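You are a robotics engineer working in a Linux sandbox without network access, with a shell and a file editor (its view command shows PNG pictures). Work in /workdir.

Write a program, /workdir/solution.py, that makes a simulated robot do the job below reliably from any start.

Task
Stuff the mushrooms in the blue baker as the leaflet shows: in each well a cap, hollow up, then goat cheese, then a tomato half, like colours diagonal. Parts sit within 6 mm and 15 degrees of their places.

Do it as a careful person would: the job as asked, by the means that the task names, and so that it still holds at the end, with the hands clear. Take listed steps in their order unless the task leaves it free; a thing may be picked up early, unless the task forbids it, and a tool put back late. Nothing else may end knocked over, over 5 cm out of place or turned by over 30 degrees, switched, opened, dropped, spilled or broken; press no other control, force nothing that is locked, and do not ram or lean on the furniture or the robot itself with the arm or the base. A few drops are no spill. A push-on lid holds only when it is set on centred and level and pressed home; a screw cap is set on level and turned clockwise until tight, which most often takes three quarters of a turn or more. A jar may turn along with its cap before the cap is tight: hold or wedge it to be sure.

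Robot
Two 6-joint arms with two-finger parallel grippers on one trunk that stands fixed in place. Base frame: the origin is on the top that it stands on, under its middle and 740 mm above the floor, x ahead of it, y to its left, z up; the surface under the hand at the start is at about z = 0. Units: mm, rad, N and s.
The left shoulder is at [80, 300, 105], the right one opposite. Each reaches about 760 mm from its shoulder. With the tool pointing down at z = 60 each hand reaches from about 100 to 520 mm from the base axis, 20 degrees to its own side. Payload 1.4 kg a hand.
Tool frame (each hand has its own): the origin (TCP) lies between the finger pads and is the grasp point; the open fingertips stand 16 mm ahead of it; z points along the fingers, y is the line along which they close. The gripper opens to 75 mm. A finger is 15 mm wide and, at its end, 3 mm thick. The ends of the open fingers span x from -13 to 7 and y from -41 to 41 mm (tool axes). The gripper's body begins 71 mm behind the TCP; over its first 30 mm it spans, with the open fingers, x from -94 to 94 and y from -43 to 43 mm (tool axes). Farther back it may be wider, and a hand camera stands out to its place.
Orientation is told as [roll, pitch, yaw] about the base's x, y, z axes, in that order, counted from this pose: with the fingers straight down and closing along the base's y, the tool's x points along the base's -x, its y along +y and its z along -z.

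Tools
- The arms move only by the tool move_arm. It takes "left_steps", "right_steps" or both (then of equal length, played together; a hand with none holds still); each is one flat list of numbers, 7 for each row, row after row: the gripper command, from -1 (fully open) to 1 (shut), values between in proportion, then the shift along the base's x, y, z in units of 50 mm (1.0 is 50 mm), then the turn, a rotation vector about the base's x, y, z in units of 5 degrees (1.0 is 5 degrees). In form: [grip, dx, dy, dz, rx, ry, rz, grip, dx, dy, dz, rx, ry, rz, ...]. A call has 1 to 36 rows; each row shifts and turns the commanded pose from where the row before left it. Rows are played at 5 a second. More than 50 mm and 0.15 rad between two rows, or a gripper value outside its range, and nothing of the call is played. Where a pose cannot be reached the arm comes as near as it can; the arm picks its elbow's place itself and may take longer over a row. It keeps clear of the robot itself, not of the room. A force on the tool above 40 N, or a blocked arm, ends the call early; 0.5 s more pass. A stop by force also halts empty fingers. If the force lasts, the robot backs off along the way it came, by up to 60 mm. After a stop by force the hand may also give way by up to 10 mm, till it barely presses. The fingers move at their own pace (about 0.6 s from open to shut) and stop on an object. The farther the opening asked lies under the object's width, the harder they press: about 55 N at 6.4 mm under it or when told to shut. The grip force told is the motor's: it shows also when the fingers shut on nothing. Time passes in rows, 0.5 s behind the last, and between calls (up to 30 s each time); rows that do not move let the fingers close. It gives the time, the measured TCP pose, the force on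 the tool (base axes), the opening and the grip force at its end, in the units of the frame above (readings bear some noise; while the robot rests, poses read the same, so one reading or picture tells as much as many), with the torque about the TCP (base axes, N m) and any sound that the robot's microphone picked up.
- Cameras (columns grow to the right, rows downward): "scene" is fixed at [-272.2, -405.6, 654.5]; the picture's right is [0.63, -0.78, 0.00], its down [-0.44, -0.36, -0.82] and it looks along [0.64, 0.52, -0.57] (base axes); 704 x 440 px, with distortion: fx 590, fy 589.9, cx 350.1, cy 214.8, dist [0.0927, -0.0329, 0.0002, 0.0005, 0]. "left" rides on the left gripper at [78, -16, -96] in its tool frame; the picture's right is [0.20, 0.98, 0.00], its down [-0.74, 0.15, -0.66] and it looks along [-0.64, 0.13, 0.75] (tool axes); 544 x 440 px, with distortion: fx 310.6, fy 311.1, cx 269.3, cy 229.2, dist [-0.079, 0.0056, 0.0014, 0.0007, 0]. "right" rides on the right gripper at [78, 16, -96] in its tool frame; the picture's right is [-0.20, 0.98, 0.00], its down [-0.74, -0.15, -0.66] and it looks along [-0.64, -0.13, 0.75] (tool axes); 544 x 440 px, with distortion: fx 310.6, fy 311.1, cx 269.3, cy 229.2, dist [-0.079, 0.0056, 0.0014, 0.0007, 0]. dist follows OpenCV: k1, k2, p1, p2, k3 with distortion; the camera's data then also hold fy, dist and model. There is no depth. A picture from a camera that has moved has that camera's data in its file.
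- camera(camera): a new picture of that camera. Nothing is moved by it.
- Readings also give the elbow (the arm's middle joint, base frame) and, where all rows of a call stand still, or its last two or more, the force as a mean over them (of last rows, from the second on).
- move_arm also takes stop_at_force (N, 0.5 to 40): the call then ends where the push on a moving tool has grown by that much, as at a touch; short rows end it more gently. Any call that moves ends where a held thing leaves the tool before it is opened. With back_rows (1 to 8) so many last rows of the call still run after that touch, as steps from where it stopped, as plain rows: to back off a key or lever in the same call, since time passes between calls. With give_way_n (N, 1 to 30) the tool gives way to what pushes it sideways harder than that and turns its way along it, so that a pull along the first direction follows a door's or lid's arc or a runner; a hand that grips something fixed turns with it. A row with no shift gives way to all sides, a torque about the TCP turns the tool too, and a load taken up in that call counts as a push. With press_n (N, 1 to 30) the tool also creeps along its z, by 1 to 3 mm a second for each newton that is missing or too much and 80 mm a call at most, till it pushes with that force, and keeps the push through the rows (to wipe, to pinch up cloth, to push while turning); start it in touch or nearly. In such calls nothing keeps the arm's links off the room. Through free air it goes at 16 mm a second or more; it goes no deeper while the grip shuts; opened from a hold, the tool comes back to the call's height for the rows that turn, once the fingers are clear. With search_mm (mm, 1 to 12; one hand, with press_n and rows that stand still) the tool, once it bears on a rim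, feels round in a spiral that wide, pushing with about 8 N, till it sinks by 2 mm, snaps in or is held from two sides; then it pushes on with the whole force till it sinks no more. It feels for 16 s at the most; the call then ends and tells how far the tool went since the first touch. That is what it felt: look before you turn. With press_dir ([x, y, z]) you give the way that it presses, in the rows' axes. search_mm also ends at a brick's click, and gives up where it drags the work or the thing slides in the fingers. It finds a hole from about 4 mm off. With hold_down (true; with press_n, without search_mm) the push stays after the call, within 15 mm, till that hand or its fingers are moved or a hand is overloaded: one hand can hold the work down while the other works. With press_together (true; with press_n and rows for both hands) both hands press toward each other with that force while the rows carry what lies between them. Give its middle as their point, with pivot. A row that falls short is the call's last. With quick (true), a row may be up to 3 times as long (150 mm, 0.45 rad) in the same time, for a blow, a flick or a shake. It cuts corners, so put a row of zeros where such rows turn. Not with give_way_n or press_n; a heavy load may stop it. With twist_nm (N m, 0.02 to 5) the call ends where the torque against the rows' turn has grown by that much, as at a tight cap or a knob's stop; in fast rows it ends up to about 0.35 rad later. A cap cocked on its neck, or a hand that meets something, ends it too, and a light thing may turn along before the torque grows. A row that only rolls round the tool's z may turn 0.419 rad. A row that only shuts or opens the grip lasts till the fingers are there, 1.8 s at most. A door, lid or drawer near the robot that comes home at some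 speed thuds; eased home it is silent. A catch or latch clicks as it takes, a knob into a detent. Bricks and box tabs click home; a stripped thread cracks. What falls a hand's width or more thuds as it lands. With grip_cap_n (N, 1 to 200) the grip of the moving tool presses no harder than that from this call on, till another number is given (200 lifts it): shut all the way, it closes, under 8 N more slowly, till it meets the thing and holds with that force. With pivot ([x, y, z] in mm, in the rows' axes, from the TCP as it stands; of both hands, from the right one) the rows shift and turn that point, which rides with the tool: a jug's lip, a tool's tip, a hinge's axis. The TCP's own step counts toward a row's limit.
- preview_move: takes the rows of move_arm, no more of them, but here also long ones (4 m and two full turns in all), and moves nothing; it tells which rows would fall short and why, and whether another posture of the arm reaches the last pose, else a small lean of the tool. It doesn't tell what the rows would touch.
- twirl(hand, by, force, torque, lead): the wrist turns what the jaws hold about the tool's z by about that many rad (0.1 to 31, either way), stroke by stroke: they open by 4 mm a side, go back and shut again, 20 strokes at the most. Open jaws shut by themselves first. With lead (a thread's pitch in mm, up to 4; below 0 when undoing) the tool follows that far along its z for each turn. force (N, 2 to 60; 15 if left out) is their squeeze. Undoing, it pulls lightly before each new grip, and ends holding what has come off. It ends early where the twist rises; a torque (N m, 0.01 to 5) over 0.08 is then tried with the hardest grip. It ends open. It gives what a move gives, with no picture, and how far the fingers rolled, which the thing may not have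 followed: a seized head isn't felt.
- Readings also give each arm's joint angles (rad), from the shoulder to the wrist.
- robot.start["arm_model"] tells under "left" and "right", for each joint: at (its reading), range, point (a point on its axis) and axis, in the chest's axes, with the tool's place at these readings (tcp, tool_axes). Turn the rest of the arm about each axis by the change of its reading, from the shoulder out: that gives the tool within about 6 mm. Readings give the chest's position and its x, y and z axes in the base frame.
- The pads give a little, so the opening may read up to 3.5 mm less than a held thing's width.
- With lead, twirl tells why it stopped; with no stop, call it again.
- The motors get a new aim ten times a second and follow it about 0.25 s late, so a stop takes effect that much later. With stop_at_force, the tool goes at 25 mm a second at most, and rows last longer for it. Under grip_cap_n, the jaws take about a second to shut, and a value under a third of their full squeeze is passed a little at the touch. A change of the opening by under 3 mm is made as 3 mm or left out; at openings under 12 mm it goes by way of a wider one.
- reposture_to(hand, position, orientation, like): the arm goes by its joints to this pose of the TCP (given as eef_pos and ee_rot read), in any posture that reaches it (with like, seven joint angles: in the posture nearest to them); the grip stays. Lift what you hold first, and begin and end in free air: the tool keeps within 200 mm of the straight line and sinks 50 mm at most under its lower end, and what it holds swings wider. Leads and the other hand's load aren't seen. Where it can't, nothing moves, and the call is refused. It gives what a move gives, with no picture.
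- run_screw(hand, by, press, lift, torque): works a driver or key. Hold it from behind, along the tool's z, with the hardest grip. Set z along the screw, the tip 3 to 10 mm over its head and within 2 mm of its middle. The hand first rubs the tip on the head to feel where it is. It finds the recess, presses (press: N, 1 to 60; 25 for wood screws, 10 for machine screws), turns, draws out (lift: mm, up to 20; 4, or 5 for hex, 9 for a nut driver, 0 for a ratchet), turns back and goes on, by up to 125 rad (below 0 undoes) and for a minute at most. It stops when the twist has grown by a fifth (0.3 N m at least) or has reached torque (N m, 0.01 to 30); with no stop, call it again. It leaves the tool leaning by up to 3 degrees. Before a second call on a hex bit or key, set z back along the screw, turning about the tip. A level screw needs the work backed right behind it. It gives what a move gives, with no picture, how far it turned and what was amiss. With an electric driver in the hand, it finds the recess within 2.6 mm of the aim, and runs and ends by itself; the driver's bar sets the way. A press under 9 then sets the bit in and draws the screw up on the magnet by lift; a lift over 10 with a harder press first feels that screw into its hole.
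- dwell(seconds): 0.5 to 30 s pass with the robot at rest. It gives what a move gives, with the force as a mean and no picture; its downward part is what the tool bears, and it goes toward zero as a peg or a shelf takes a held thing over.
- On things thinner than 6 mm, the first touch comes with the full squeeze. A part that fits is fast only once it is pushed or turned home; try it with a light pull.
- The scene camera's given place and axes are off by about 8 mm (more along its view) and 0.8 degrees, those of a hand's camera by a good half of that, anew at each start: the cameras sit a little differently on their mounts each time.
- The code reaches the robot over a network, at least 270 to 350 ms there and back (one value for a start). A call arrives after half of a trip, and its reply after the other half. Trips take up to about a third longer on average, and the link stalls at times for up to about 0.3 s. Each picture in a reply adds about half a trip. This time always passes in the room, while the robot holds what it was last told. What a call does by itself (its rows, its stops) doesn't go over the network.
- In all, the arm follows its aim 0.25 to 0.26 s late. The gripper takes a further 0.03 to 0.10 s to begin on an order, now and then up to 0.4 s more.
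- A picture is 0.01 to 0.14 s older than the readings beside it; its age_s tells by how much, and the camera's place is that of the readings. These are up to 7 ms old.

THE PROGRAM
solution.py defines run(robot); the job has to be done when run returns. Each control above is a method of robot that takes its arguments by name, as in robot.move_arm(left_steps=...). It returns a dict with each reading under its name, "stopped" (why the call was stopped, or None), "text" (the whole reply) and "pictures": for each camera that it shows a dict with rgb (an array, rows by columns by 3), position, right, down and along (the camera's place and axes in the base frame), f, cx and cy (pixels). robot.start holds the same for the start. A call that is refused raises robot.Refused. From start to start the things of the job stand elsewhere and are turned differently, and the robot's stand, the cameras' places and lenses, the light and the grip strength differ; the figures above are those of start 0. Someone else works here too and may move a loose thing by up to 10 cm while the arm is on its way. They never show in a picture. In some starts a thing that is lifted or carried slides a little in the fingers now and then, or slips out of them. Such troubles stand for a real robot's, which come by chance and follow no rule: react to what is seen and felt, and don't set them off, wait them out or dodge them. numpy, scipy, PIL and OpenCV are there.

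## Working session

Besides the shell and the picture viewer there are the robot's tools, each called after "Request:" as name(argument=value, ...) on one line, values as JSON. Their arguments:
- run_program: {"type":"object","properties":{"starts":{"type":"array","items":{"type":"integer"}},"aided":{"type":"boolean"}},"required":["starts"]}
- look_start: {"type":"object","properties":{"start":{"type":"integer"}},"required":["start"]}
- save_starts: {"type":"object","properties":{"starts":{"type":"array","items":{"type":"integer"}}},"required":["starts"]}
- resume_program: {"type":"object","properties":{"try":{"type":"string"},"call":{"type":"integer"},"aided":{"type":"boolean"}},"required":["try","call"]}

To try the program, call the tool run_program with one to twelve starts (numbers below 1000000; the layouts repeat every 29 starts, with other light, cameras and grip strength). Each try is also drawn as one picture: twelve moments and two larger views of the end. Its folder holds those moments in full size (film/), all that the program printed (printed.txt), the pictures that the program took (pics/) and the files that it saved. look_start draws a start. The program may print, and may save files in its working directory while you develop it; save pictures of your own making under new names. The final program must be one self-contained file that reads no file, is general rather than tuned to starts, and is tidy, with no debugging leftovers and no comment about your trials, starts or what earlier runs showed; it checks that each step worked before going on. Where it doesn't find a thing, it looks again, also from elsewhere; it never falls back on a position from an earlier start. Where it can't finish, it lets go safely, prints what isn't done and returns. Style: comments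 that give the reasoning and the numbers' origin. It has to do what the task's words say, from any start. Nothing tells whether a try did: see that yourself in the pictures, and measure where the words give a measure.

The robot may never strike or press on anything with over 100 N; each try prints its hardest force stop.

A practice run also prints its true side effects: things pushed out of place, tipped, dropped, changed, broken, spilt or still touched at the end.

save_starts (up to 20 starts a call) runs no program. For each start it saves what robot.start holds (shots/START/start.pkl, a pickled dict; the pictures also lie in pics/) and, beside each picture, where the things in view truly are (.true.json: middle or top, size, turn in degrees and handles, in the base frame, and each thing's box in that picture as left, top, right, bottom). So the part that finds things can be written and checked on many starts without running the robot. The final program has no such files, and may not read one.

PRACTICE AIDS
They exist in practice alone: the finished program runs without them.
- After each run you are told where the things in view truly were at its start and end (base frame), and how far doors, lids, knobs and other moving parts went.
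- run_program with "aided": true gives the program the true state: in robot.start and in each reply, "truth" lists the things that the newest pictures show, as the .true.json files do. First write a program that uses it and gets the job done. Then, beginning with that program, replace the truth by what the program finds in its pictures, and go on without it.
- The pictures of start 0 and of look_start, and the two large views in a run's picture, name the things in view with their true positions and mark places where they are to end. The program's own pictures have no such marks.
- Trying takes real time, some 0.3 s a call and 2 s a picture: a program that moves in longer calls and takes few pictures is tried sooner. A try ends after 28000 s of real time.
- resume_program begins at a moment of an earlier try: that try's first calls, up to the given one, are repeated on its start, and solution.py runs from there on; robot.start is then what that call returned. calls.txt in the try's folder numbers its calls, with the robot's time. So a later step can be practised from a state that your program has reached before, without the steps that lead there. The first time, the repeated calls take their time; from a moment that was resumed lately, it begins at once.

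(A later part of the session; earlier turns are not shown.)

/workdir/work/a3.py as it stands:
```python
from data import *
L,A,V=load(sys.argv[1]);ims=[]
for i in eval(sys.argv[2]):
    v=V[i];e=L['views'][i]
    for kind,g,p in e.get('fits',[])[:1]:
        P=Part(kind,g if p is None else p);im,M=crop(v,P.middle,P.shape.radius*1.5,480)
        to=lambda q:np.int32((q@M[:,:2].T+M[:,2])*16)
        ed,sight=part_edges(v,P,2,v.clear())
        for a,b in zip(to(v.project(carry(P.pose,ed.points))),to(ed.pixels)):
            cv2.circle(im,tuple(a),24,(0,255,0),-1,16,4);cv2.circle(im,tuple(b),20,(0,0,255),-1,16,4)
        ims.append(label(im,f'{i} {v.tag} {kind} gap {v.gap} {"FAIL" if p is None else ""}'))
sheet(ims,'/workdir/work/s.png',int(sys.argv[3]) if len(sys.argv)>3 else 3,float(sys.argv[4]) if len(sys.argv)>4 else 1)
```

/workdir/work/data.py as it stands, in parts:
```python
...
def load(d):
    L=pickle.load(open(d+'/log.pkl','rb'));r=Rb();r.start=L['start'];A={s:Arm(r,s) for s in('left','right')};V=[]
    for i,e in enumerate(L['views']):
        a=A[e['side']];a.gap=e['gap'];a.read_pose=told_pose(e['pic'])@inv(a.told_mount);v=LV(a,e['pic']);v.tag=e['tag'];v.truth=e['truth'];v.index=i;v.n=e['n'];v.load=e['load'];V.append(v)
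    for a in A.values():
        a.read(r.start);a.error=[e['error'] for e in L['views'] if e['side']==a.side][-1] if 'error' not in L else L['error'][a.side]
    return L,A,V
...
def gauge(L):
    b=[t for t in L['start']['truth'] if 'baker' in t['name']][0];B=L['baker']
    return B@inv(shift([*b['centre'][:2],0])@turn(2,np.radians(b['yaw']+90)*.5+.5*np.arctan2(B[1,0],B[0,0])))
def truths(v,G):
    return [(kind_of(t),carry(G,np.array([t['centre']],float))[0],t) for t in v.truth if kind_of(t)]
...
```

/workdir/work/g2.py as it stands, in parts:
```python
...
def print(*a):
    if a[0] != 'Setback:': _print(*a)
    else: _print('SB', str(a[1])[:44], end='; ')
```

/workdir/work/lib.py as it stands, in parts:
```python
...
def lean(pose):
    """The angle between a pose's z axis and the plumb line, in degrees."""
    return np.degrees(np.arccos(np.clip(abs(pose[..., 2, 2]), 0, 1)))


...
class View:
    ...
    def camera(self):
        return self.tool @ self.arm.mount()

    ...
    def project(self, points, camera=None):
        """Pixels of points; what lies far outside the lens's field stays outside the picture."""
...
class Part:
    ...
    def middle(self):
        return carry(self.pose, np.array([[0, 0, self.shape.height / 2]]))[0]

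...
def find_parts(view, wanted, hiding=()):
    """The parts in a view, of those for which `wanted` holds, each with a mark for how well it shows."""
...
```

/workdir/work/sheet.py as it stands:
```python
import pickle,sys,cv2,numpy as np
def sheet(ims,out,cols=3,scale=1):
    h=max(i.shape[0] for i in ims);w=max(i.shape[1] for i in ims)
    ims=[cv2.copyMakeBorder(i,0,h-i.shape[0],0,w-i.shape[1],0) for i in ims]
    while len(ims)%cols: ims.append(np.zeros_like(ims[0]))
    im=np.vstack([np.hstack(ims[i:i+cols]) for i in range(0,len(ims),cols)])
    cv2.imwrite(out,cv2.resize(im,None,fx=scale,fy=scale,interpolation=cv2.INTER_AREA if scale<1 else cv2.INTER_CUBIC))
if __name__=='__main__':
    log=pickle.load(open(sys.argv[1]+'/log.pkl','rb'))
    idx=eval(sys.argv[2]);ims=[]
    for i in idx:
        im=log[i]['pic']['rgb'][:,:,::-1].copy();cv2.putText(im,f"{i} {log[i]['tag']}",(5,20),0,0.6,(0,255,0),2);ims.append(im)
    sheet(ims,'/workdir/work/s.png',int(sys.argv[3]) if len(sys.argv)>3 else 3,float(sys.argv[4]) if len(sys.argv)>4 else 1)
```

```bash
cd /workdir && cat > work/n.sh <<'EOF'
#!/bin/bash
# compact notes: n.sh RUN [context-before] -> lines before each RECOVER
grep -B${2:-5} -E "^RECOVER|^SHORT" /workdir/runs/$1/notes.txt | grep -v "^LOOSE" | sed 's/^  fit //; s/  */ /g; s/\[ /[/g; s/ gap / g/; s/ lean / l/; s/ z / z/' | cut -c1-110 | tr '\n' '|' | sed 's/|--|/\n/g; s/|\(RECOVER[^|]*\)|/|\1\n/g'; echo
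EOF
chmod +x work/n.sh; work/n.sh 019_start26 6; work/n.sh 019_start25 5
```

```text
v58 cheese [-2. 4.5 -0.1] l2 z21.7 g75.0|ACCEPT 199 True well 2 [-1.5 0.2 20.9]|PICK 199 left cheese [219. -121.6 9.5] l24|v59 cheese [0. 0. -0.1] l1 z6.9 g75.0|v60 cheese [-2.2 -0.2 0.3] l2 z6.9 g57.0|v61 cheese None g45.0|RECOVER 208 the cheese isn't in the fingers
v62 cheese [-0.6 0.5 0. ] l2 z20.8 g75.0
ACCEPT 213 True well 2 [-2. 0.7 21. ]|v62 cap [-0.3 -0.2 0. ] l1 z6.5 g75.0|ACCEPT 213 True well 3 [0.5 -1. 6. ]|PICK 213 left cheese [224.7 -120.8 17. ] l0|v63 cheese None g75.0|RECOVER 215 the cheese wasn't seen where it lay
v82 cheese [0.1 -1. -0. ] l0 z48.3 g32.2
v83 cheese [-0.1 -0.2 0.2] l0 z38.5 g32.2|v84 cheese [0.2 0.3 -0.1] l0 z29.2 g32.2|v85 cheese [-2. -2.1 2.2] l6 z10.5 g75.0|v85 cheese [-3.8 -2.3 -0.1] l4 z21.0 g75.0|ACCEPT 307 False well 0 |RECOVER 307 the cheese sits askew
v96 red [-0.8 -0.5 -0. ] l3 z40.5 g74.5
ACCEPT 345 True well 0 [0.4 0.4 41. ]|PICK 345 left yellow [164. 102.8 12.4] l3|v97 yellow [0.6 0.2 -2.1] l2 z-2.3 g74.5|v98 yellow [0.8 1.2 -1.1] l1 z-3.4 g58.5|v99 yellow [0.2 0.5 0.2] l1 z-3.2 g40.4|RECOVER 359 the yellow isn't in the fingers
v106 yellow [0. 0.1 0.2] l2 z45.7 g24.1
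v107 yellow [-0. -0. 0.1] l3 z44.7 g24.1|v108 yellow [-0. 0. -0.1] l4 z43.8 g24.1|v109 yellow [0.2 0.2 1.1] l11 z24.8 g75.0|v109 yellow [1.8 1.7 -0.2] l3 z39.7 g75.0|ACCEPT 398 False well 3 |RECOVER 398 the yellow sits askew
v112 cheese None g75.0
ACCEPT 404 False well 3 |PICK 404 left yellow [317.3 120.8 41.1] l10|v113 yellow [-0.2 -0.1 1.3] l10 z30.9 g75.0|v114 yellow [-1.5 -3.9 2.2] l3 z34.6 g45.0|v115 yellow [0.4 -0.6 0.9] l0 z36.0 g39.0|RECOVER 415 the yellow isn't in the fingers
v116 cap [-0.5 -0.1 0.1] l2 z7.2 g75.0
ACCEPT 420 True well 3 [0.4 -0.8 6.1]|PICK 420 left yellow [318.7 115.6 39. ] l6|v117 yellow [-0.5 0.1 1.3] l6 z34.3 g75.0|v118 yellow [-2.6 1. 2.1] l7 z36.1 g59.0|v119 yellow [-0.3 0.1 0.9] l2 z38.0 g38.0|RECOVER 429 the yellow isn't in the fingers
v126 yellow [0.2 -0.4 0.2] l3 z3.9 g26.2
v127 yellow [0. 0.1 -0. ] l4 z2.4 g26.2|PICK 464 left cheese [318.8 33.5 27.4] l1|v128 cheese [0. 0. 0.1] l21 z3.5 g74.7|v128 cheese [-7.5 1.3 -0.2] l3 z20.0 g74.7|ACCEPT 466 False well 1 |RECOVER 466 no free way
PICK 468 left cheese [316.8 117. 28.4] l2
v130 cheese [0.6 0.3 0.4] l3 z16.5 g74.7|v130 cheese [0.8 1.5 -0.1] l3 z21.7 g74.7|ACCEPT 470 True well 3 [3. -1.4 20.9]|PICK 470 left cheese [224.7 -120.8 17. ] l0|v131 cheese None g74.7|RECOVER 472 the cheese wasn't seen where it lay
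v152 yellow [-0.4 -0.2 0.4] l2 z68.6 g26.0
v153 yellow [-0. -0.2 -0.2] l3 z48.5 g26.0|v154 yellow [-0.4 -0.2 -0.3] l2 z43.7 g26.0|v155 yellow [0.1 -0.1 1.1] l8 z27.1 g74.8|v155 yellow [2.1 -2.3 -0.1] l1 z42.7 g74.8|ACCEPT 563 False well 2 |RECOVER 563 the yellow sits askew
PICK 570 left yellow [403.7 38.6 46.1] l3
v159 yellow [-0.6 0. 1.2] l9 z23.1 g74.7|v159 yellow [-6.4 0.8 -0.1] l1 z40.8 g74.7|ACCEPT 572 False well 2 |v160 yellow [-6. -1.4 4.5] l9 z27.7 g40.7|v161 yellow [2. 2.1 4.7] l2 z33.6 g40.7|RECOVER 583 the yellow isn't in the fingers

v79 cheese [-0. 0.1 -0. ] l3 z20.1 g74.7|ACCEPT 278 True well 1 [0. -0.5 21. ]|PICK 278 left cheese [279.3 -101.6 4.1] l5|v80 cheese [-0.7 -0.7 0.7] l6 z-0.1 g74.7|v81 cheese None g50.7|RECOVER 282 the cheese wasn't seen where it lay
SHORT 283 nt 4 at its end (1 is at the shoulder); short by 9.0 mm and 0.0 rad)
ACCEPT 285 True well 2 [-0.9 -0.6 20.9]|v82 cheese [1.3 -1.2 0.1] l6 z19.9 g74.7|ACCEPT 285 True well 3 [1.9 -0.4 21.1]|PICK 285 left cheese [279.3 -103.6 11.4] l0|v83 cheese None g74.7|RECOVER 287 the cheese wasn't seen where it lay
v144 yellow [0.3 -1.1 1.1] l2 z47.9 g25.2
v145 yellow [0. -0.2 -0.4] l2 z13.8 g25.2|v146 yellow [0.1 -0. -0.2] l3 z10.7 g25.2|PICK 557 right yellow [330. 20. 17.6] l0|v147 yellow [-0.1 0.1 -0.5] l1 z-4.9 g74.7|RECOVER 559 no free way
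ACCEPT 562 True well 1 [0.9 -0.4 41. ]
v148 yellow [0. 0.5 -0.2] l5 z40.0 g74.7|ACCEPT 562 True well 2 [-0.7 1.3 40.8]|v148 cheese [0. -0.1 -0. ] l2 z21.9 g74.7|ACCEPT 562 True well 3 [0.4 0.5 21. ]|RECOVER 562 no hand can get at the parts
ACCEPT 564 True well 1 [0.4 -0.4 41. ]
v149 yellow [0. -0.1 -0.1] l3 z40.0 g74.7|ACCEPT 564 True well 2 [-0.6 1.2 40.9]|v149 cheese [-0.2 0.1 -0. ] l2 z21.8 g74.7|ACCEPT 564 True well 3 [0.2 0.6 21. ]|RECOVER 564 no hand can get at the parts
PICK 566 left yellow [371.6 140.1 51.2] l1
v151 yellow [0.1 0.2 0.8] l9 z17.7 g74.7|v151 yellow [2.6 3.5 -0.2] l4 z40.2 g74.7|ACCEPT 568 False well 2 |v152 yellow None g40.8|RECOVER 570 the yellow wasn't seen where it lay
PICK 589 left cheese [370. 137.9 30.6] l1
v162 cheese [3. -0.7 -2.4] l7 z16.3 g74.7|v162 cheese None g74.7|ACCEPT 591 False well 2 |v163 cheese None g49.8|RECOVER 593 the cheese wasn't seen where it lay
ACCEPT 595 True well 1 [0.5 -0.3 41. ]
v164 cap [-0. -0.2 0.1] l3 z4.8 g74.7|ACCEPT 595 True well 2 [0.1 -1. 6.1]|v164 cheese [-0.1 0. -0.1] l4 z20.5 g74.7|ACCEPT 595 True well 3 [0.2 0.6 20.9]|RECOVER 634 no more of cheese is to be seen
ACCEPT 637 True well 1 [0.5 -0.3 41. ]
v183 cap [-0.1 -0.1 0. ] l3 z4.5 g74.7|ACCEPT 637 True well 2 [0.1 -1.1 6.1]|v183 cheese [0.2 0.1 -0.1] l3 z20.7 g74.7|ACCEPT 637 True well 3 [0.4 0.7 20.9]|RECOVER 677 no more of cheese is to be seen
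ACCEPT 680 True well 1 [0.4 -0.2 41. ]
v202 cap [-0. 0. 0.] l2 z4.9 g74.7|ACCEPT 680 True well 2 [0. -1.1 6. ]|v202 cheese [-0.1 -0. -0.1] l3 z21.0 g74.7|ACCEPT 680 True well 3 [0.3 0.7 20.9]|RECOVER 719 no more of cheese is to be seen
ACCEPT 722 True well 1 [0.4 -0.7 41. ]
v221 cap [0.2 0.1 -0. ] l1 z4.5 g74.7|ACCEPT 722 True well 2 [0.2 -1. 6. ]|v221 cheese [-0.3 -0.2 -0. ] l4 z19.2 g74.7|ACCEPT 722 True well 3 [0.1 0.5 21. ]|RECOVER 766 no more of cheese is to be seen
ACCEPT 769 True well 1 [0.3 -0.3 41. ]
v240 cap [0.1 -0.4 -0. ] l1 z6.0 g74.7|ACCEPT 769 True well 2 [0.3 -1.4 6. ]|v240 cheese [0.2 0.1 -0.1] l4 z21.0 g74.7|ACCEPT 769 True well 3 [0.2 0.6 20.9]|RECOVER 810 no more of cheese is to be seen
```

```bash
cd /workdir/work && cat > f1.py <<'EOF'
from data import *
import lib
L,A,V=load(sys.argv[1]);G=gauge(L)
for i in eval(sys.argv[2]):
    v=V[i];T=truths(v,G);print('view',i,v.tag,'cam',v.camera[:3,3])
    for p,m in find_parts(v,lambda p:True):
        t=[t for t in T if t[0]==p.kind];t=min(t,key=lambda t:norm(v.project(t[1][None])-v.project(p.middle[None]))) if t else None
        if t: print('  ',p.kind,p.middle,'lean %.0f'%lean(p.pose),'err',p.middle-t[1],'tilt',t[2]['tilt'],'d %.0f'%norm(p.middle-v.camera[:3,3]))
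EOF
python3 f1.py ../runs/019_start26 "[85,109,128,159]"; python3 f1.py ../runs/019_start25 "[80,147,151]"; python3 a3.py ../runs/019_start26 "[61,63,85,99,109,128,159,161]" 4 0.7
```

```text
view 85 examine cam [329.7  79.3 269.1]
   cap [319.3 119.3  21.2] lean 1 err [4.3 1.1 3.2] tilt 0 d 251
   cap [322.9  38.4  19.6] lean 2 err [3.9 1.2 1.6] tilt 0 d 253
   cap [403.2 124.2  19.4] lean 1 err [4.1 2.  1.4] tilt 0 d 264
   cheese [318.4 122.   28.4] lean 5 err [ 3.4  2.8 -2.6] tilt 0 d 245
   cheese [322.7  35.6  27.7] lean 6 err [ 3.7  0.4 -3.3] tilt 0 d 245
   cheese [408.8 129.6  20. ] lean 20 err [  9.7   6.5 -11. ] tilt 0 d 266
view 109 examine cam [330.7 147.8 250.5]
   cap [316.3 118.2  19.9] lean 3 err [ 1.3 -0.   1.9] tilt 0 d 233
   cap [319.5  38.   20.6] lean 3 err [0.5 0.8 2.6] tilt 0 d 255
   cap [402.9  38.5  16.3] lean 1 err [ 0.9 -0.6 -1.7] tilt 0 d 268
   cheese [401.3  39.   29.6] lean 3 err [ 0.3 -0.1 -1.4] tilt 0 d 256
   yellow [313.6 115.7  36.6] lean 13 err [ -1.4  -1.5 -15.4] tilt 0 d 217
view 128 examine cam [250.7  39.3 217.7]
   cap [314.9 117.1  19.9] lean 2 err [-0.2 -0.1  1.9] tilt 0 d 222
   cap [319.1  36.9  18.1] lean 2 err [ 0.1 -0.3  0.1] tilt 0 d 211
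   cap [397.8 122.   19.9] lean 1 err [-1.2 -0.1  1.9] tilt 0 d 260
   cap [404.2  39.7  16.4] lean 1 err [ 2.2  0.6 -1.6] tilt 0 d 253
   cheese [326.6  34.3  18.3] lean 21 err [  7.6  -0.9 -12.7] tilt 0 d 213
   cheese [317.9 117.5  30.5] lean 6 err [ 0.8  0.3 -0.5] tilt 0 d 214
   cheese [404.1  39.3  27.7] lean 2 err [ 3.1  0.1 -3.3] tilt 0 d 244
   red [408.3 128.4  39.7] lean 4 err [  9.2   6.3 -12.3] tilt 0 d 254
   yellow [213.2  14.3  10.3] lean 9 err [ 0.3  1.  -0.7] tilt 0 d 212
view 159 examine cam [294.   51.1 344.4]
   cap [314.5 115.5  21.3] lean 1 err [-0.6 -1.7  3.3] tilt 0 d 330
   cap [318.1  35.3  18.9] lean 2 err [-0.9 -1.9  0.9] tilt 0 d 327
   cap [398.2 120.5  20. ] lean 1 err [-0.8 -1.6  2. ] tilt 0 d 348
   cap [401.7  37.7  17.5] lean 1 err [-0.3 -1.4 -0.5] tilt 0 d 345
   red [319.2  32.5  41.9] lean 8 err [  0.2  -2.7 -10.1] tilt 0 d 304
   red [405.4 125.6  33.7] lean 9 err [  6.4   3.5 -18.3] tilt 0 d 338
   yellow [317.4 121.   30.5] lean 10 err [  2.4   2.8 -21.5] tilt 0 d 322
   yellow [409.3  36.5  34.2] lean 11 err [  6.3  -2.7 -17.8] tilt 0 d 331
   yellow [529.3 -42.   34.7] lean 26 err [126.3 -81.1 -17.3] tilt 0 d 400
view 80 examine cam [310.8 -80.8 253.2]
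   cheese [ 280.  -102.9   12.9] lean 3 err [-0.4 -0.3  2.9] tilt 0 d 243
   red [150.5 -64.5  13.7] lean 3 err [-1.  -0.   2.7] tilt 0 d 289
   yellow [ 348.5 -114.2   12.4] lean 1 err [ 0.1 -1.5  1.4] tilt 0 d 246
   yellow [ 454.7 -149.3   12.4] lean 3 err [-0.7 -1.5  1.4] tilt 0 d 289
view 147 examine cam [356.8  -3.5 267.7]
   yellow [329.7  20.9   6.3] lean 2 err [ -0.8   0.5 -11.7] tilt 0 d 264
view 151 examine cam [391.3 175.  299.4]
   cap [289.2 222.8  21.9] lean 1 err [2.4 0.4 3.9] tilt 0 d 300
   cap [371.8 222.1  19.9] lean 1 err [2.1 0.8 1.9] tilt 0 d 284
   cap [373.3 139.7  23.1] lean 6 err [2.6 2.4 5.1] tilt 0 d 279
   cheese [287.1 224.6  28. ] lean 3 err [ 0.4  1.2 -3. ] tilt 0 d 295
   red [284.3 137.1  41.3] lean 7 err [ -2.4  -0.3 -10.7] tilt 0 d 282
   red [371.4 224.1  43.1] lean 3 err [ 0.7  2.8 -8.9] tilt 0 d 262
   yellow [369.2 136.9  29.3] lean 10 err [ -0.5  -2.4 -22.7] tilt 0 d 274
```

View /workdir/work/s.png

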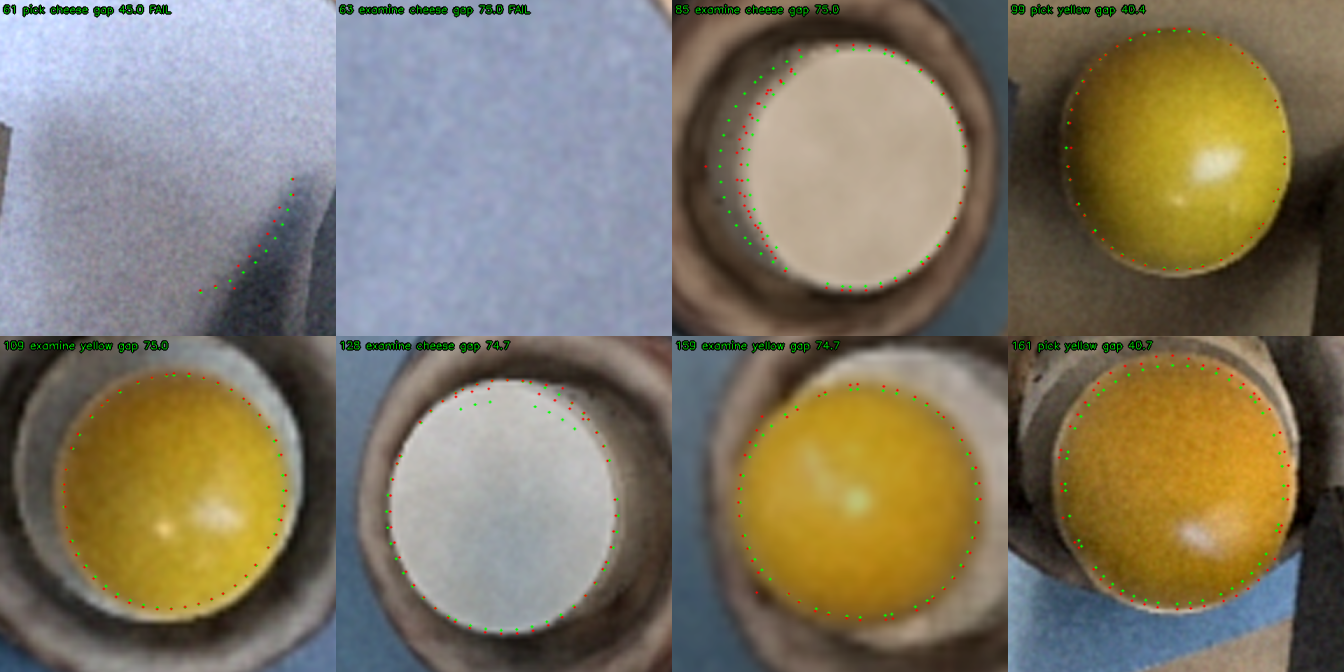

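```bash
cd /workdir; wc -l src/*.py; ls runs | tail -20; ls work
```

```text
    8 src/00_head.py
   74 src/10_geometry.py
  123 src/20_view.py
  180 src/30_arm.py
  171 src/40_baker.py
   79 src/50_parts.py
  178 src/55_find.py
  110 src/60_room.py
  161 src/62_table.py
  490 src/70_job.py
 1574 total
010_start41
010_start44
010_start46
010_start50
010_start53
011_start14
012_start26
012_start3
013_start26
013_start3
014_start23
014_start32
015_start23
016_start23
017_start25
017_start28
018_start26
018_start3
019_start25
019_start26
a1.py
a2.py
a3.py
a4.py
b1.py
b2.pkl
b2.py
base.py
bfit.py
build.py
c1.py
c2.py
c3.py
cal.pkl
cam.py
data.py
det.pkl
devlog.py
e1.pkl
e1.py
e2.py
e3.py
ed.py
f1.py
fake.py
g1.py
g2.py
g3.py
kin.py
leaf.png
lib.py
m0.png
m1.png
m1.py
m2.png
m2.py
m3.png
m3.py
m4.png
mont.py
n.sh
p1.py
p10.py
p11.py
p2.py
p3.py
p4.py
p5.py
p6.py
p7.py
p8.py
p9.py
plan.py
s.png
s1.png
sheet.py
t1.py
t10.py
t11.py
t12.py
t13.py
t14.py
t14b.py
t15.py
t16.py
t17.py
t2.py
t3.py
t4.py
t5.py
t6.py
t7.py
t8.py
t9.py
tab.py
```

```bash
cd /workdir; cat src/00_head.py src/10_geometry.py src/20_view.py src/30_arm.py
```

```text
"""Stuff four mushroom caps in the blue baker."""
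import cv2
import numpy as np
from numpy.linalg import inv, norm
from scipy.ndimage import uniform_filter
from scipy.spatial.transform import Rotation


# ---------------------------------------------------------------- geometry
# Poses are 4 x 4 matrices, and most helpers also take whole arrays of them.

def turn(axis, angle):
    """The turn by an angle about the x, y or z axis (0, 1 or 2)."""
    angle = np.asarray(angle, float)
    i, j = (axis + 1) % 3, (axis + 2) % 3
    pose = np.tile(np.eye(4), angle.shape + (1, 1))
    pose[..., i, i] = pose[..., j, j] = np.cos(angle)
    pose[..., j, i], pose[..., i, j] = np.sin(angle), -np.sin(angle)
    return pose


def shift(vector):
    vector = np.asarray(vector, float)
    pose = np.tile(np.eye(4), vector.shape[:-1] + (1, 1))
    pose[..., :3, 3] = vector
    return pose


def nudge(six):
    """The pose made of a shift and a rotation vector."""
    pose = shift(six[:3])
    pose[:3, :3] = cv2.Rodrigues(np.array(six[3:], float))[0]
    return pose


def carry(pose, points):
    """Points given in a pose's own axes, in the axes round it."""
    return points @ np.swapaxes(pose[..., :3, :3], -1, -2) + pose[..., None, :3, 3]


def unit(vectors):
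    return vectors / np.maximum(norm(vectors, axis=-1, keepdims=True), 1e-9)


def circle(count):
    """Unit vectors evenly round the z axis."""
    angle = np.arange(count) * 2 * np.pi / count
    return np.stack([np.cos(angle), np.sin(angle), 0 * angle], -1)


def lean(pose):
    """The angle between a pose's z axis and the plumb line, in degrees."""
    return np.degrees(np.arccos(np.clip(abs(pose[..., 2, 2]), 0, 1)))


def apart(a, b):
    """The distance between two poses as seen from above."""
    return norm(a[..., :2, 3] - b[..., :2, 3], axis=-1)


def to_segment(points, a, b):
    """The distance of points from the line between a and b."""
    along = np.clip(((points - a) * (b - a)).sum(-1) / ((b - a) ** 2).sum(-1), 0, 1)
    return norm(points - a - along[..., None] * (b - a), axis=-1)


def refine(misfit, x, spread, noise, rounds=4):
    """Least squares that ignores outliers, for unknowns expected within `spread` of zero.

    Misfits well over `noise` lose their say (Cauchy weights). Neighbouring edge
    points share their errors, so each counts as a fifth of a measurement.
    """
    spread = np.asarray(spread, float)
    for _ in range(rounds):
        now = misfit(x)
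        slope = np.stack([(misfit(x + 1e-3 * step) - now) / 1e-3 for step in np.diag(spread)])
        weighted = slope * 0.2 / (noise ** 2 + now ** 2)
        x = x - spread * np.linalg.solve(weighted @ slope.T + np.eye(len(x)),
                                         weighted @ now + x / spread)
    return x


# ---------------------------------------------------------------- pictures

# A finger's outline as its hand's camera sees it (tool axes, y from the pad's face):
# down the back edge, across the tip and up the outer front edge, which has a kink.
FINGER_OUTLINE = np.array([[-42.6, 0.6, -31.9], [-4.2, -1.1, 12.3], [7.3, -0.8, 13.8],
                           [8.1, 1.8, 13.9], [8.7, 6.3, -13.7], [7.1, 37.3, -84.6]])
BODY_ROW = 335      # the gripper's body fills the picture from about here down


def finger_outline(gap, side):
    return (FINGER_OUTLINE + [0, gap / 2, 0]) * [1, side, 1]


def told_pose(picture):
    """Where the robot believes the camera to be."""
    pose = shift(picture["position"])
    axes = np.transpose([picture["right"], picture["down"], picture["along"]])
    pose[:3, :3] = Rotation.from_matrix(axes).as_matrix()
    return pose


class View:
    """A picture of a hand's camera, with the arm's posture when it was taken."""

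    def __init__(self, arm, picture):
        self.arm, self.rgb, self.gap = arm, picture["rgb"], arm.gap
        self.soft = cv2.GaussianBlur(self.rgb.astype(np.float32), (0, 0), 0.8)
        # In log colours a shadow is a mere offset; the 8 calms the grain in the dark.
        self.logs = np.log(self.soft + 8)
        self.focal = np.array([picture["f"], picture["fy"]])
        self.centre = np.array([picture["cx"], picture["cy"]])
        self.dist = np.array(picture["dist"], float)
        self.joints = arm.joints

    @property
    def tool(self):
        return self.arm.true_pose(self.joints)

    @property
    def camera(self):
        return self.tool @ self.arm.mount()

    @property
    def wood(self):
        """The log colour of the table, the warmest thing that fills much of any view."""
        colours = self.logs[self.clear() > 0][::7]
        warmth = colours[:, 0] - colours[:, 2]
        return np.median(colours[warmth >= np.percentile(warmth, 70)], 0)

    def project(self, points, camera=None):
        """Pixels of points; what lies far outside the lens's field stays outside the picture."""
        camera = self.camera if camera is None else camera
        local = (points - camera[:3, 3]) @ camera[:3, :3]
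        xy = local[..., :2] / np.maximum(local[..., 2:], 0.4 * norm(local, axis=-1, keepdims=True))
        k1, k2, p1, p2, k3 = self.dist
        r2 = np.minimum((xy ** 2).sum(-1, keepdims=True), 1.8)      # 1.8 is just past the corners
        bent = xy * (1 + r2 * (k1 + r2 * (k2 + r2 * k3)) + 2 * xy @ [[p2], [p1]]) + r2 * [p2, p1]
        return bent * self.focal + self.centre

    def clear(self, things=()):
        """1 where the picture shows the room, 0 where the hand or these point sets hide it."""
        mask = np.ones(self.rgb.shape[:2], np.uint8)
        for side in (-1, 1):
            pixels = self.project(finger_outline(self.gap, side), self.arm.mount())
            down = [[pixels[-1, 0], len(mask)], [pixels[0, 0], len(mask)]]
            cv2.fillPoly(mask, [np.vstack([pixels, down]).round().astype(np.int32)], 0)
        mask[BODY_ROW:] = 0
        for points in things:
            cv2.fillConvexPoly(mask, cv2.convexHull(self.project(points).astype(np.int32)), 0)
        return cv2.erode(mask, np.ones((5, 5)))

    def from_above(self, image, xs, ys, z):
        """An image laid out on the level z (rows along x), and where that is in sight."""
        x, y = np.meshgrid(xs, ys, indexing="ij")
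        pixels = self.project(np.stack([x, y, np.full(x.shape, z)], -1))
        return sample(image, pixels), sample(self.clear(), pixels) > 0

    def across(self, points, tangents, camera=None):
        """Pixels of edge points, and the picture's directions square to the edge."""
        pixels = self.project(points, camera)
        along = unit(self.project(points + 0.1 * tangents, camera) - pixels)
        return pixels, along[:, ::-1] * [-1, 1]


def sample(image, pixels):
    """An image's values at a 2D array of pixels; zero outside it."""
    return cv2.remap(image, np.ascontiguousarray(pixels, np.float32), None, cv2.INTER_LINEAR)


def disc(radius):
    return cv2.getStructuringElement(cv2.MORPH_ELLIPSE, (2 * round(radius) + 1,) * 2)


def scan_lines(pixels, normals, reach):
    """Short lines of pixels across an edge, in half-pixel steps, and these steps."""
    steps = np.arange(-reach - 1, reach + 1.1, 0.5)
    return pixels[:, None] + normals[:, None] * steps[:, None], steps


def peaks(values, steps):
    """For each row: at which step it peaks (by a parabola through the best three), and how high."""
    best = values[:, 1:-1].argmax(1) + 1
    before, top, after = (values[np.arange(len(best)), best + k] for k in (-1, 0, 1))
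    fine = (before - after) / np.minimum(before - 2 * top + after, -1e-9)
    return steps[best] + 0.25 * np.clip(fine, -2, 2), top


def rise(values):
    """The slope along scan lines, per pixel."""
    return cv2.GaussianBlur(np.gradient(values, 0.5, axis=1), (5, 1), 1)


class Edges:
    """Points of a model, each with the place and direction of the edge found for it."""

    def __init__(self, view, points, pixels, normals):
        self.view, self.points, self.pixels, self.normals = view, points, pixels, normals

    def misfit(self, pose, camera):
        seen = self.view.project(carry(pose, self.points), camera)
        return ((seen - self.pixels) * self.normals).sum(1)


# ---------------------------------------------------------------- the arms

# The arm's build, from robot.start["arm_model"]. Its joints are: swivel, shoulder,
# elbow, wrist pitch (these three in one upright plane), wrist swing and roll.
SHOULDER_OUT, SHOULDER_UP = 20.0, 105.0
UPPER_ARM, FOREARM, FOREARM_BEND, WRIST_LINK = 264.0, 252.24, 0.2402, 74.0
WRIST_TO_TCP = np.array([44.0, 0.0, 166.3])
# The swivel is kept from facing backward, and the elbow 0.2 rad short of straight.
JOINTS_LOW = np.array([-2.0, -1.536, 0.44, -1.536, -1.536, -2.059])
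JOINTS_HIGH = np.array([2.0, 2.059, 3.054, 1.536, 1.536, 2.059])
TOOL_DOWN = np.diag([-1.0, 1.0, -1.0, 1.0])
FULL_OPENING = 75.0

# What makes the readings wrong, and by about how much: the six joints' zeros, the
# TCP's place at rest, the hand's seat on the wrist and the camera's seat on the hand.
ZEROS, ARM_SHIFT, HAND_SHIFT = slice(0, 6), slice(6, 9), slice(9, 12)
CAMERA_SHIFT, CAMERA_TURN = slice(12, 15), slice(15, 18)
ERROR_SPREAD = np.repeat([0.01, 0.04, 3.0, 2.5, 4.5, 0.008], 3)


class Setback(Exception):
    """A step did not work out; the job looks at the table and tries again."""


class Arm:
    """One arm. Joint angles are as read; poses are true ones, as far as `error` is known."""

    def __init__(self, robot, side):
        self.robot, self.side = robot, side
        self.sign = 1 if side == "left" else -1
        self.foot = np.array([60.0, 300.0 * self.sign, 0.0])
        self.read(robot.start)
        self.told_mount = inv(self.read_pose) @ told_pose(robot.start["pictures"][side])
        self.rest = self.joints
        self.error = np.zeros(len(ERROR_SPREAD))
        self.opening = FULL_OPENING     # as ordered
        self.load = None                # the part in the fingers, with its pose in tool axes

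    def read(self, reply):
        pose = shift(reply[self.side + "_eef_pos"])
        pose[:3, :3] = Rotation.from_euler("xyz", reply[self.side + "_ee_rot"]).as_matrix()
        self.read_pose, self.gap = pose @ TOOL_DOWN, reply[self.side + "_finger_gap"]

    @property
    def width(self):
        """The widest that the fingers stand during the next move."""
        return max(self.gap, self.opening)

    @property
    def joints(self):
        return self.inverse(self.read_pose)

    @property
    def pose(self):
        return self.true_pose(self.joints)

    def links(self, joints):
        """The poses of the shoulder, the elbow, the wrist's pitch and swing joints and the tool."""
        swivel, lift, bend, pitch, swing, roll = np.moveaxis(joints, -1, 0)
        shoulder = shift(self.foot) @ turn(2, swivel) @ shift([SHOULDER_OUT, 0, SHOULDER_UP])
        elbow = shoulder @ turn(1, lift) @ shift([0, 0, UPPER_ARM])
        wrist = elbow @ turn(1, bend - FOREARM_BEND) @ shift([0, 0, FOREARM])
        hand = wrist @ turn(1, pitch + FOREARM_BEND - np.pi) @ shift([0, 0, -WRIST_LINK])
        tool = hand @ turn(0, swing) @ turn(2, roll) @ TOOL_DOWN @ shift(WRIST_TO_TCP)
        return shoulder, elbow, wrist, hand, tool

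    def inverse(self, pose):
        """The joint angles for a pose; beyond the arm's reach the elbow comes out straight."""
        x, y, z = np.moveaxis((pose @ shift(-WRIST_TO_TCP))[..., :3, 3] - self.foot, -1, 0)
        swivel = np.arctan2(y, x)
        m = turn(2, -swivel) @ pose @ TOOL_DOWN
        pitch = np.arctan2(m[..., 0, 2], m[..., 2, 2])
        swing = -np.arcsin(np.clip(m[..., 1, 2], -1, 1))
        roll = np.arctan2(m[..., 1, 0], m[..., 1, 1])
        out = np.hypot(x, y) + WRIST_LINK * np.sin(pitch) - SHOULDER_OUT
        up = z + WRIST_LINK * np.cos(pitch) - SHOULDER_UP
        cosine = (out ** 2 + up ** 2 - UPPER_ARM ** 2 - FOREARM ** 2) / (2 * UPPER_ARM * FOREARM)
        bend = np.arccos(np.clip(cosine, -1, 1))
        lift = np.arctan2(out, up) - np.arctan2(FOREARM * np.sin(bend),
                                                UPPER_ARM + FOREARM * np.cos(bend))
        bend = bend + FOREARM_BEND
        return np.stack([swivel, lift, bend, pitch + np.pi - lift - bend, swing, roll], -1)

    def arm_shift(self, error):
        """The readings are nearly right at rest, whatever the zeros; this shift makes them so."""
        read, true = self.links(np.array([self.rest, self.rest + error[ZEROS]]))[-1]
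        return error[ARM_SHIFT] + (read - true @ shift(error[HAND_SHIFT]))[:3, 3]

    def true_pose(self, joints, error=None):
        error = self.error if error is None else error
        tool = self.links(joints + error[ZEROS])[-1]
        return shift(self.arm_shift(error)) @ tool @ shift(error[HAND_SHIFT])

    def joints_for(self, pose):
        tool = shift(-self.arm_shift(self.error)) @ pose @ shift(-self.error[HAND_SHIFT])
        return self.inverse(tool) - self.error[ZEROS]

    def mount(self, error=None):
        """The camera's true pose in tool axes."""
        error = self.error if error is None else error
        return shift(error[CAMERA_SHIFT]) @ self.told_mount @ nudge([0, 0, 0, *error[CAMERA_TURN]])

    def joint_room(self, joints):
        """How far the nearest joint is from its end, by the reading or in truth."""
        both = np.stack([joints, joints + self.error[ZEROS]])
        return np.minimum(both - JOINTS_LOW, JOINTS_HIGH - both).min((0, -1))

    def rows(self, path):
        """Rows that lead from the measured pose through these joint angles.

        Counting from the measured pose makes each call take out the lag left by the last.
        """
        poses = np.concatenate([[self.read_pose], self.links(np.array(path))[-1]])
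        turns = Rotation.from_matrix((poses[1:] @ inv(poses[:-1]))[:, :3, :3]).as_rotvec()
        grip = np.full(len(turns), 1 - 2 * self.opening / FULL_OPENING)
        return np.c_[grip, np.diff(poses[:, :3, 3], axis=0) / 50, turns / np.radians(5)]

    def play(self, rows, **options):
        for first in range(0, len(rows), 36):
            steps = {self.side + "_steps": rows[first:first + 36].ravel().tolist()}
            reply = self.robot.move_arm(**steps, **options)
            self.read(reply)
            if reply["stopped"]:
                raise Setback(reply["stopped"])

    def follow(self, path, stride=40.0, **options):
        """Play a densely sampled path in rows of `stride` mm at most (and 0.13 of 0.15 rad)."""
        path = np.vstack([self.joints, path])
        rows = self.rows(path[1:])
        size = np.maximum(norm(rows[:, 1:4], axis=1) * 50 / stride,
                          norm(rows[:, 4:], axis=1) * np.radians(5) / 0.13)
        done = np.r_[0, np.cumsum(size)]
        marks = np.linspace(0, done[-1], int(done[-1]) + 2)[1:]
        path = np.stack([np.interp(marks, done, angles) for angles in path.T], -1)
        self.play(self.rows(path), **options)

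    def slide(self, goal, stride=15.0, **options):
        """Go a short way in a straight line."""
        start = self.pose
        twist = Rotation.from_matrix((inv(start) @ goal)[:3, :3]).as_rotvec()
        poses = [shift(t * (goal - start)[:3, 3]) @ start @ nudge([0, 0, 0, *(t * twist)])
                 for t in np.linspace(0, 1, 13)[1:]]
        self.follow(self.joints_for(np.array(poses)), stride, **options)

    def settle(self, goal):
        """Friction leaves the tool a few mm off; some small steps more take that out.

        Gives what is left. Each step down adds to the push if the tool already
        bears on something, so they add up to 3 mm at most.
        """
        push = 3.0
        for _ in range(6):
            miss = (goal - self.pose)[:3, 3]
            down = np.clip(-miss[2], 0, push)
            if norm(miss[:2]) < 0.8 and down < 0.8 and miss[2] < 1.2:
                break
            push -= down
            self.slide(shift([0, 0, max(-miss[2], 0) - down]) @ goal)
        return (goal - self.pose)[:3, 3]

    def is_allowed(self, path):
        """Whether the robot's own guard against self-collision lets this path through."""
        steps = {self.side + "_steps": self.rows(path).ravel().tolist()}
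        return self.side + " hand would fall short" not in self.robot.preview_move(**steps)

    def set_opening(self, opening):
        self.opening = opening
        self.play(np.array([[1 - 2 * opening / FULL_OPENING, 0, 0, 0, 0, 0, 0]]))

    def shut(self, force):
        """Close on a part. A gentle grip takes up to two seconds, which are ten rows."""
        self.opening = 0
        self.play(np.tile([1.0, 0, 0, 0, 0, 0, 0], (10, 1)), grip_cap_n=force)

    def look(self):
        picture = self.robot.camera(camera=self.side)["pictures"][self.side]
        # The arm settles by up to 1 mm after a move's reading; the picture tells where to.
        self.read_pose = told_pose(picture) @ inv(self.told_mount)
        return View(self, picture)
```

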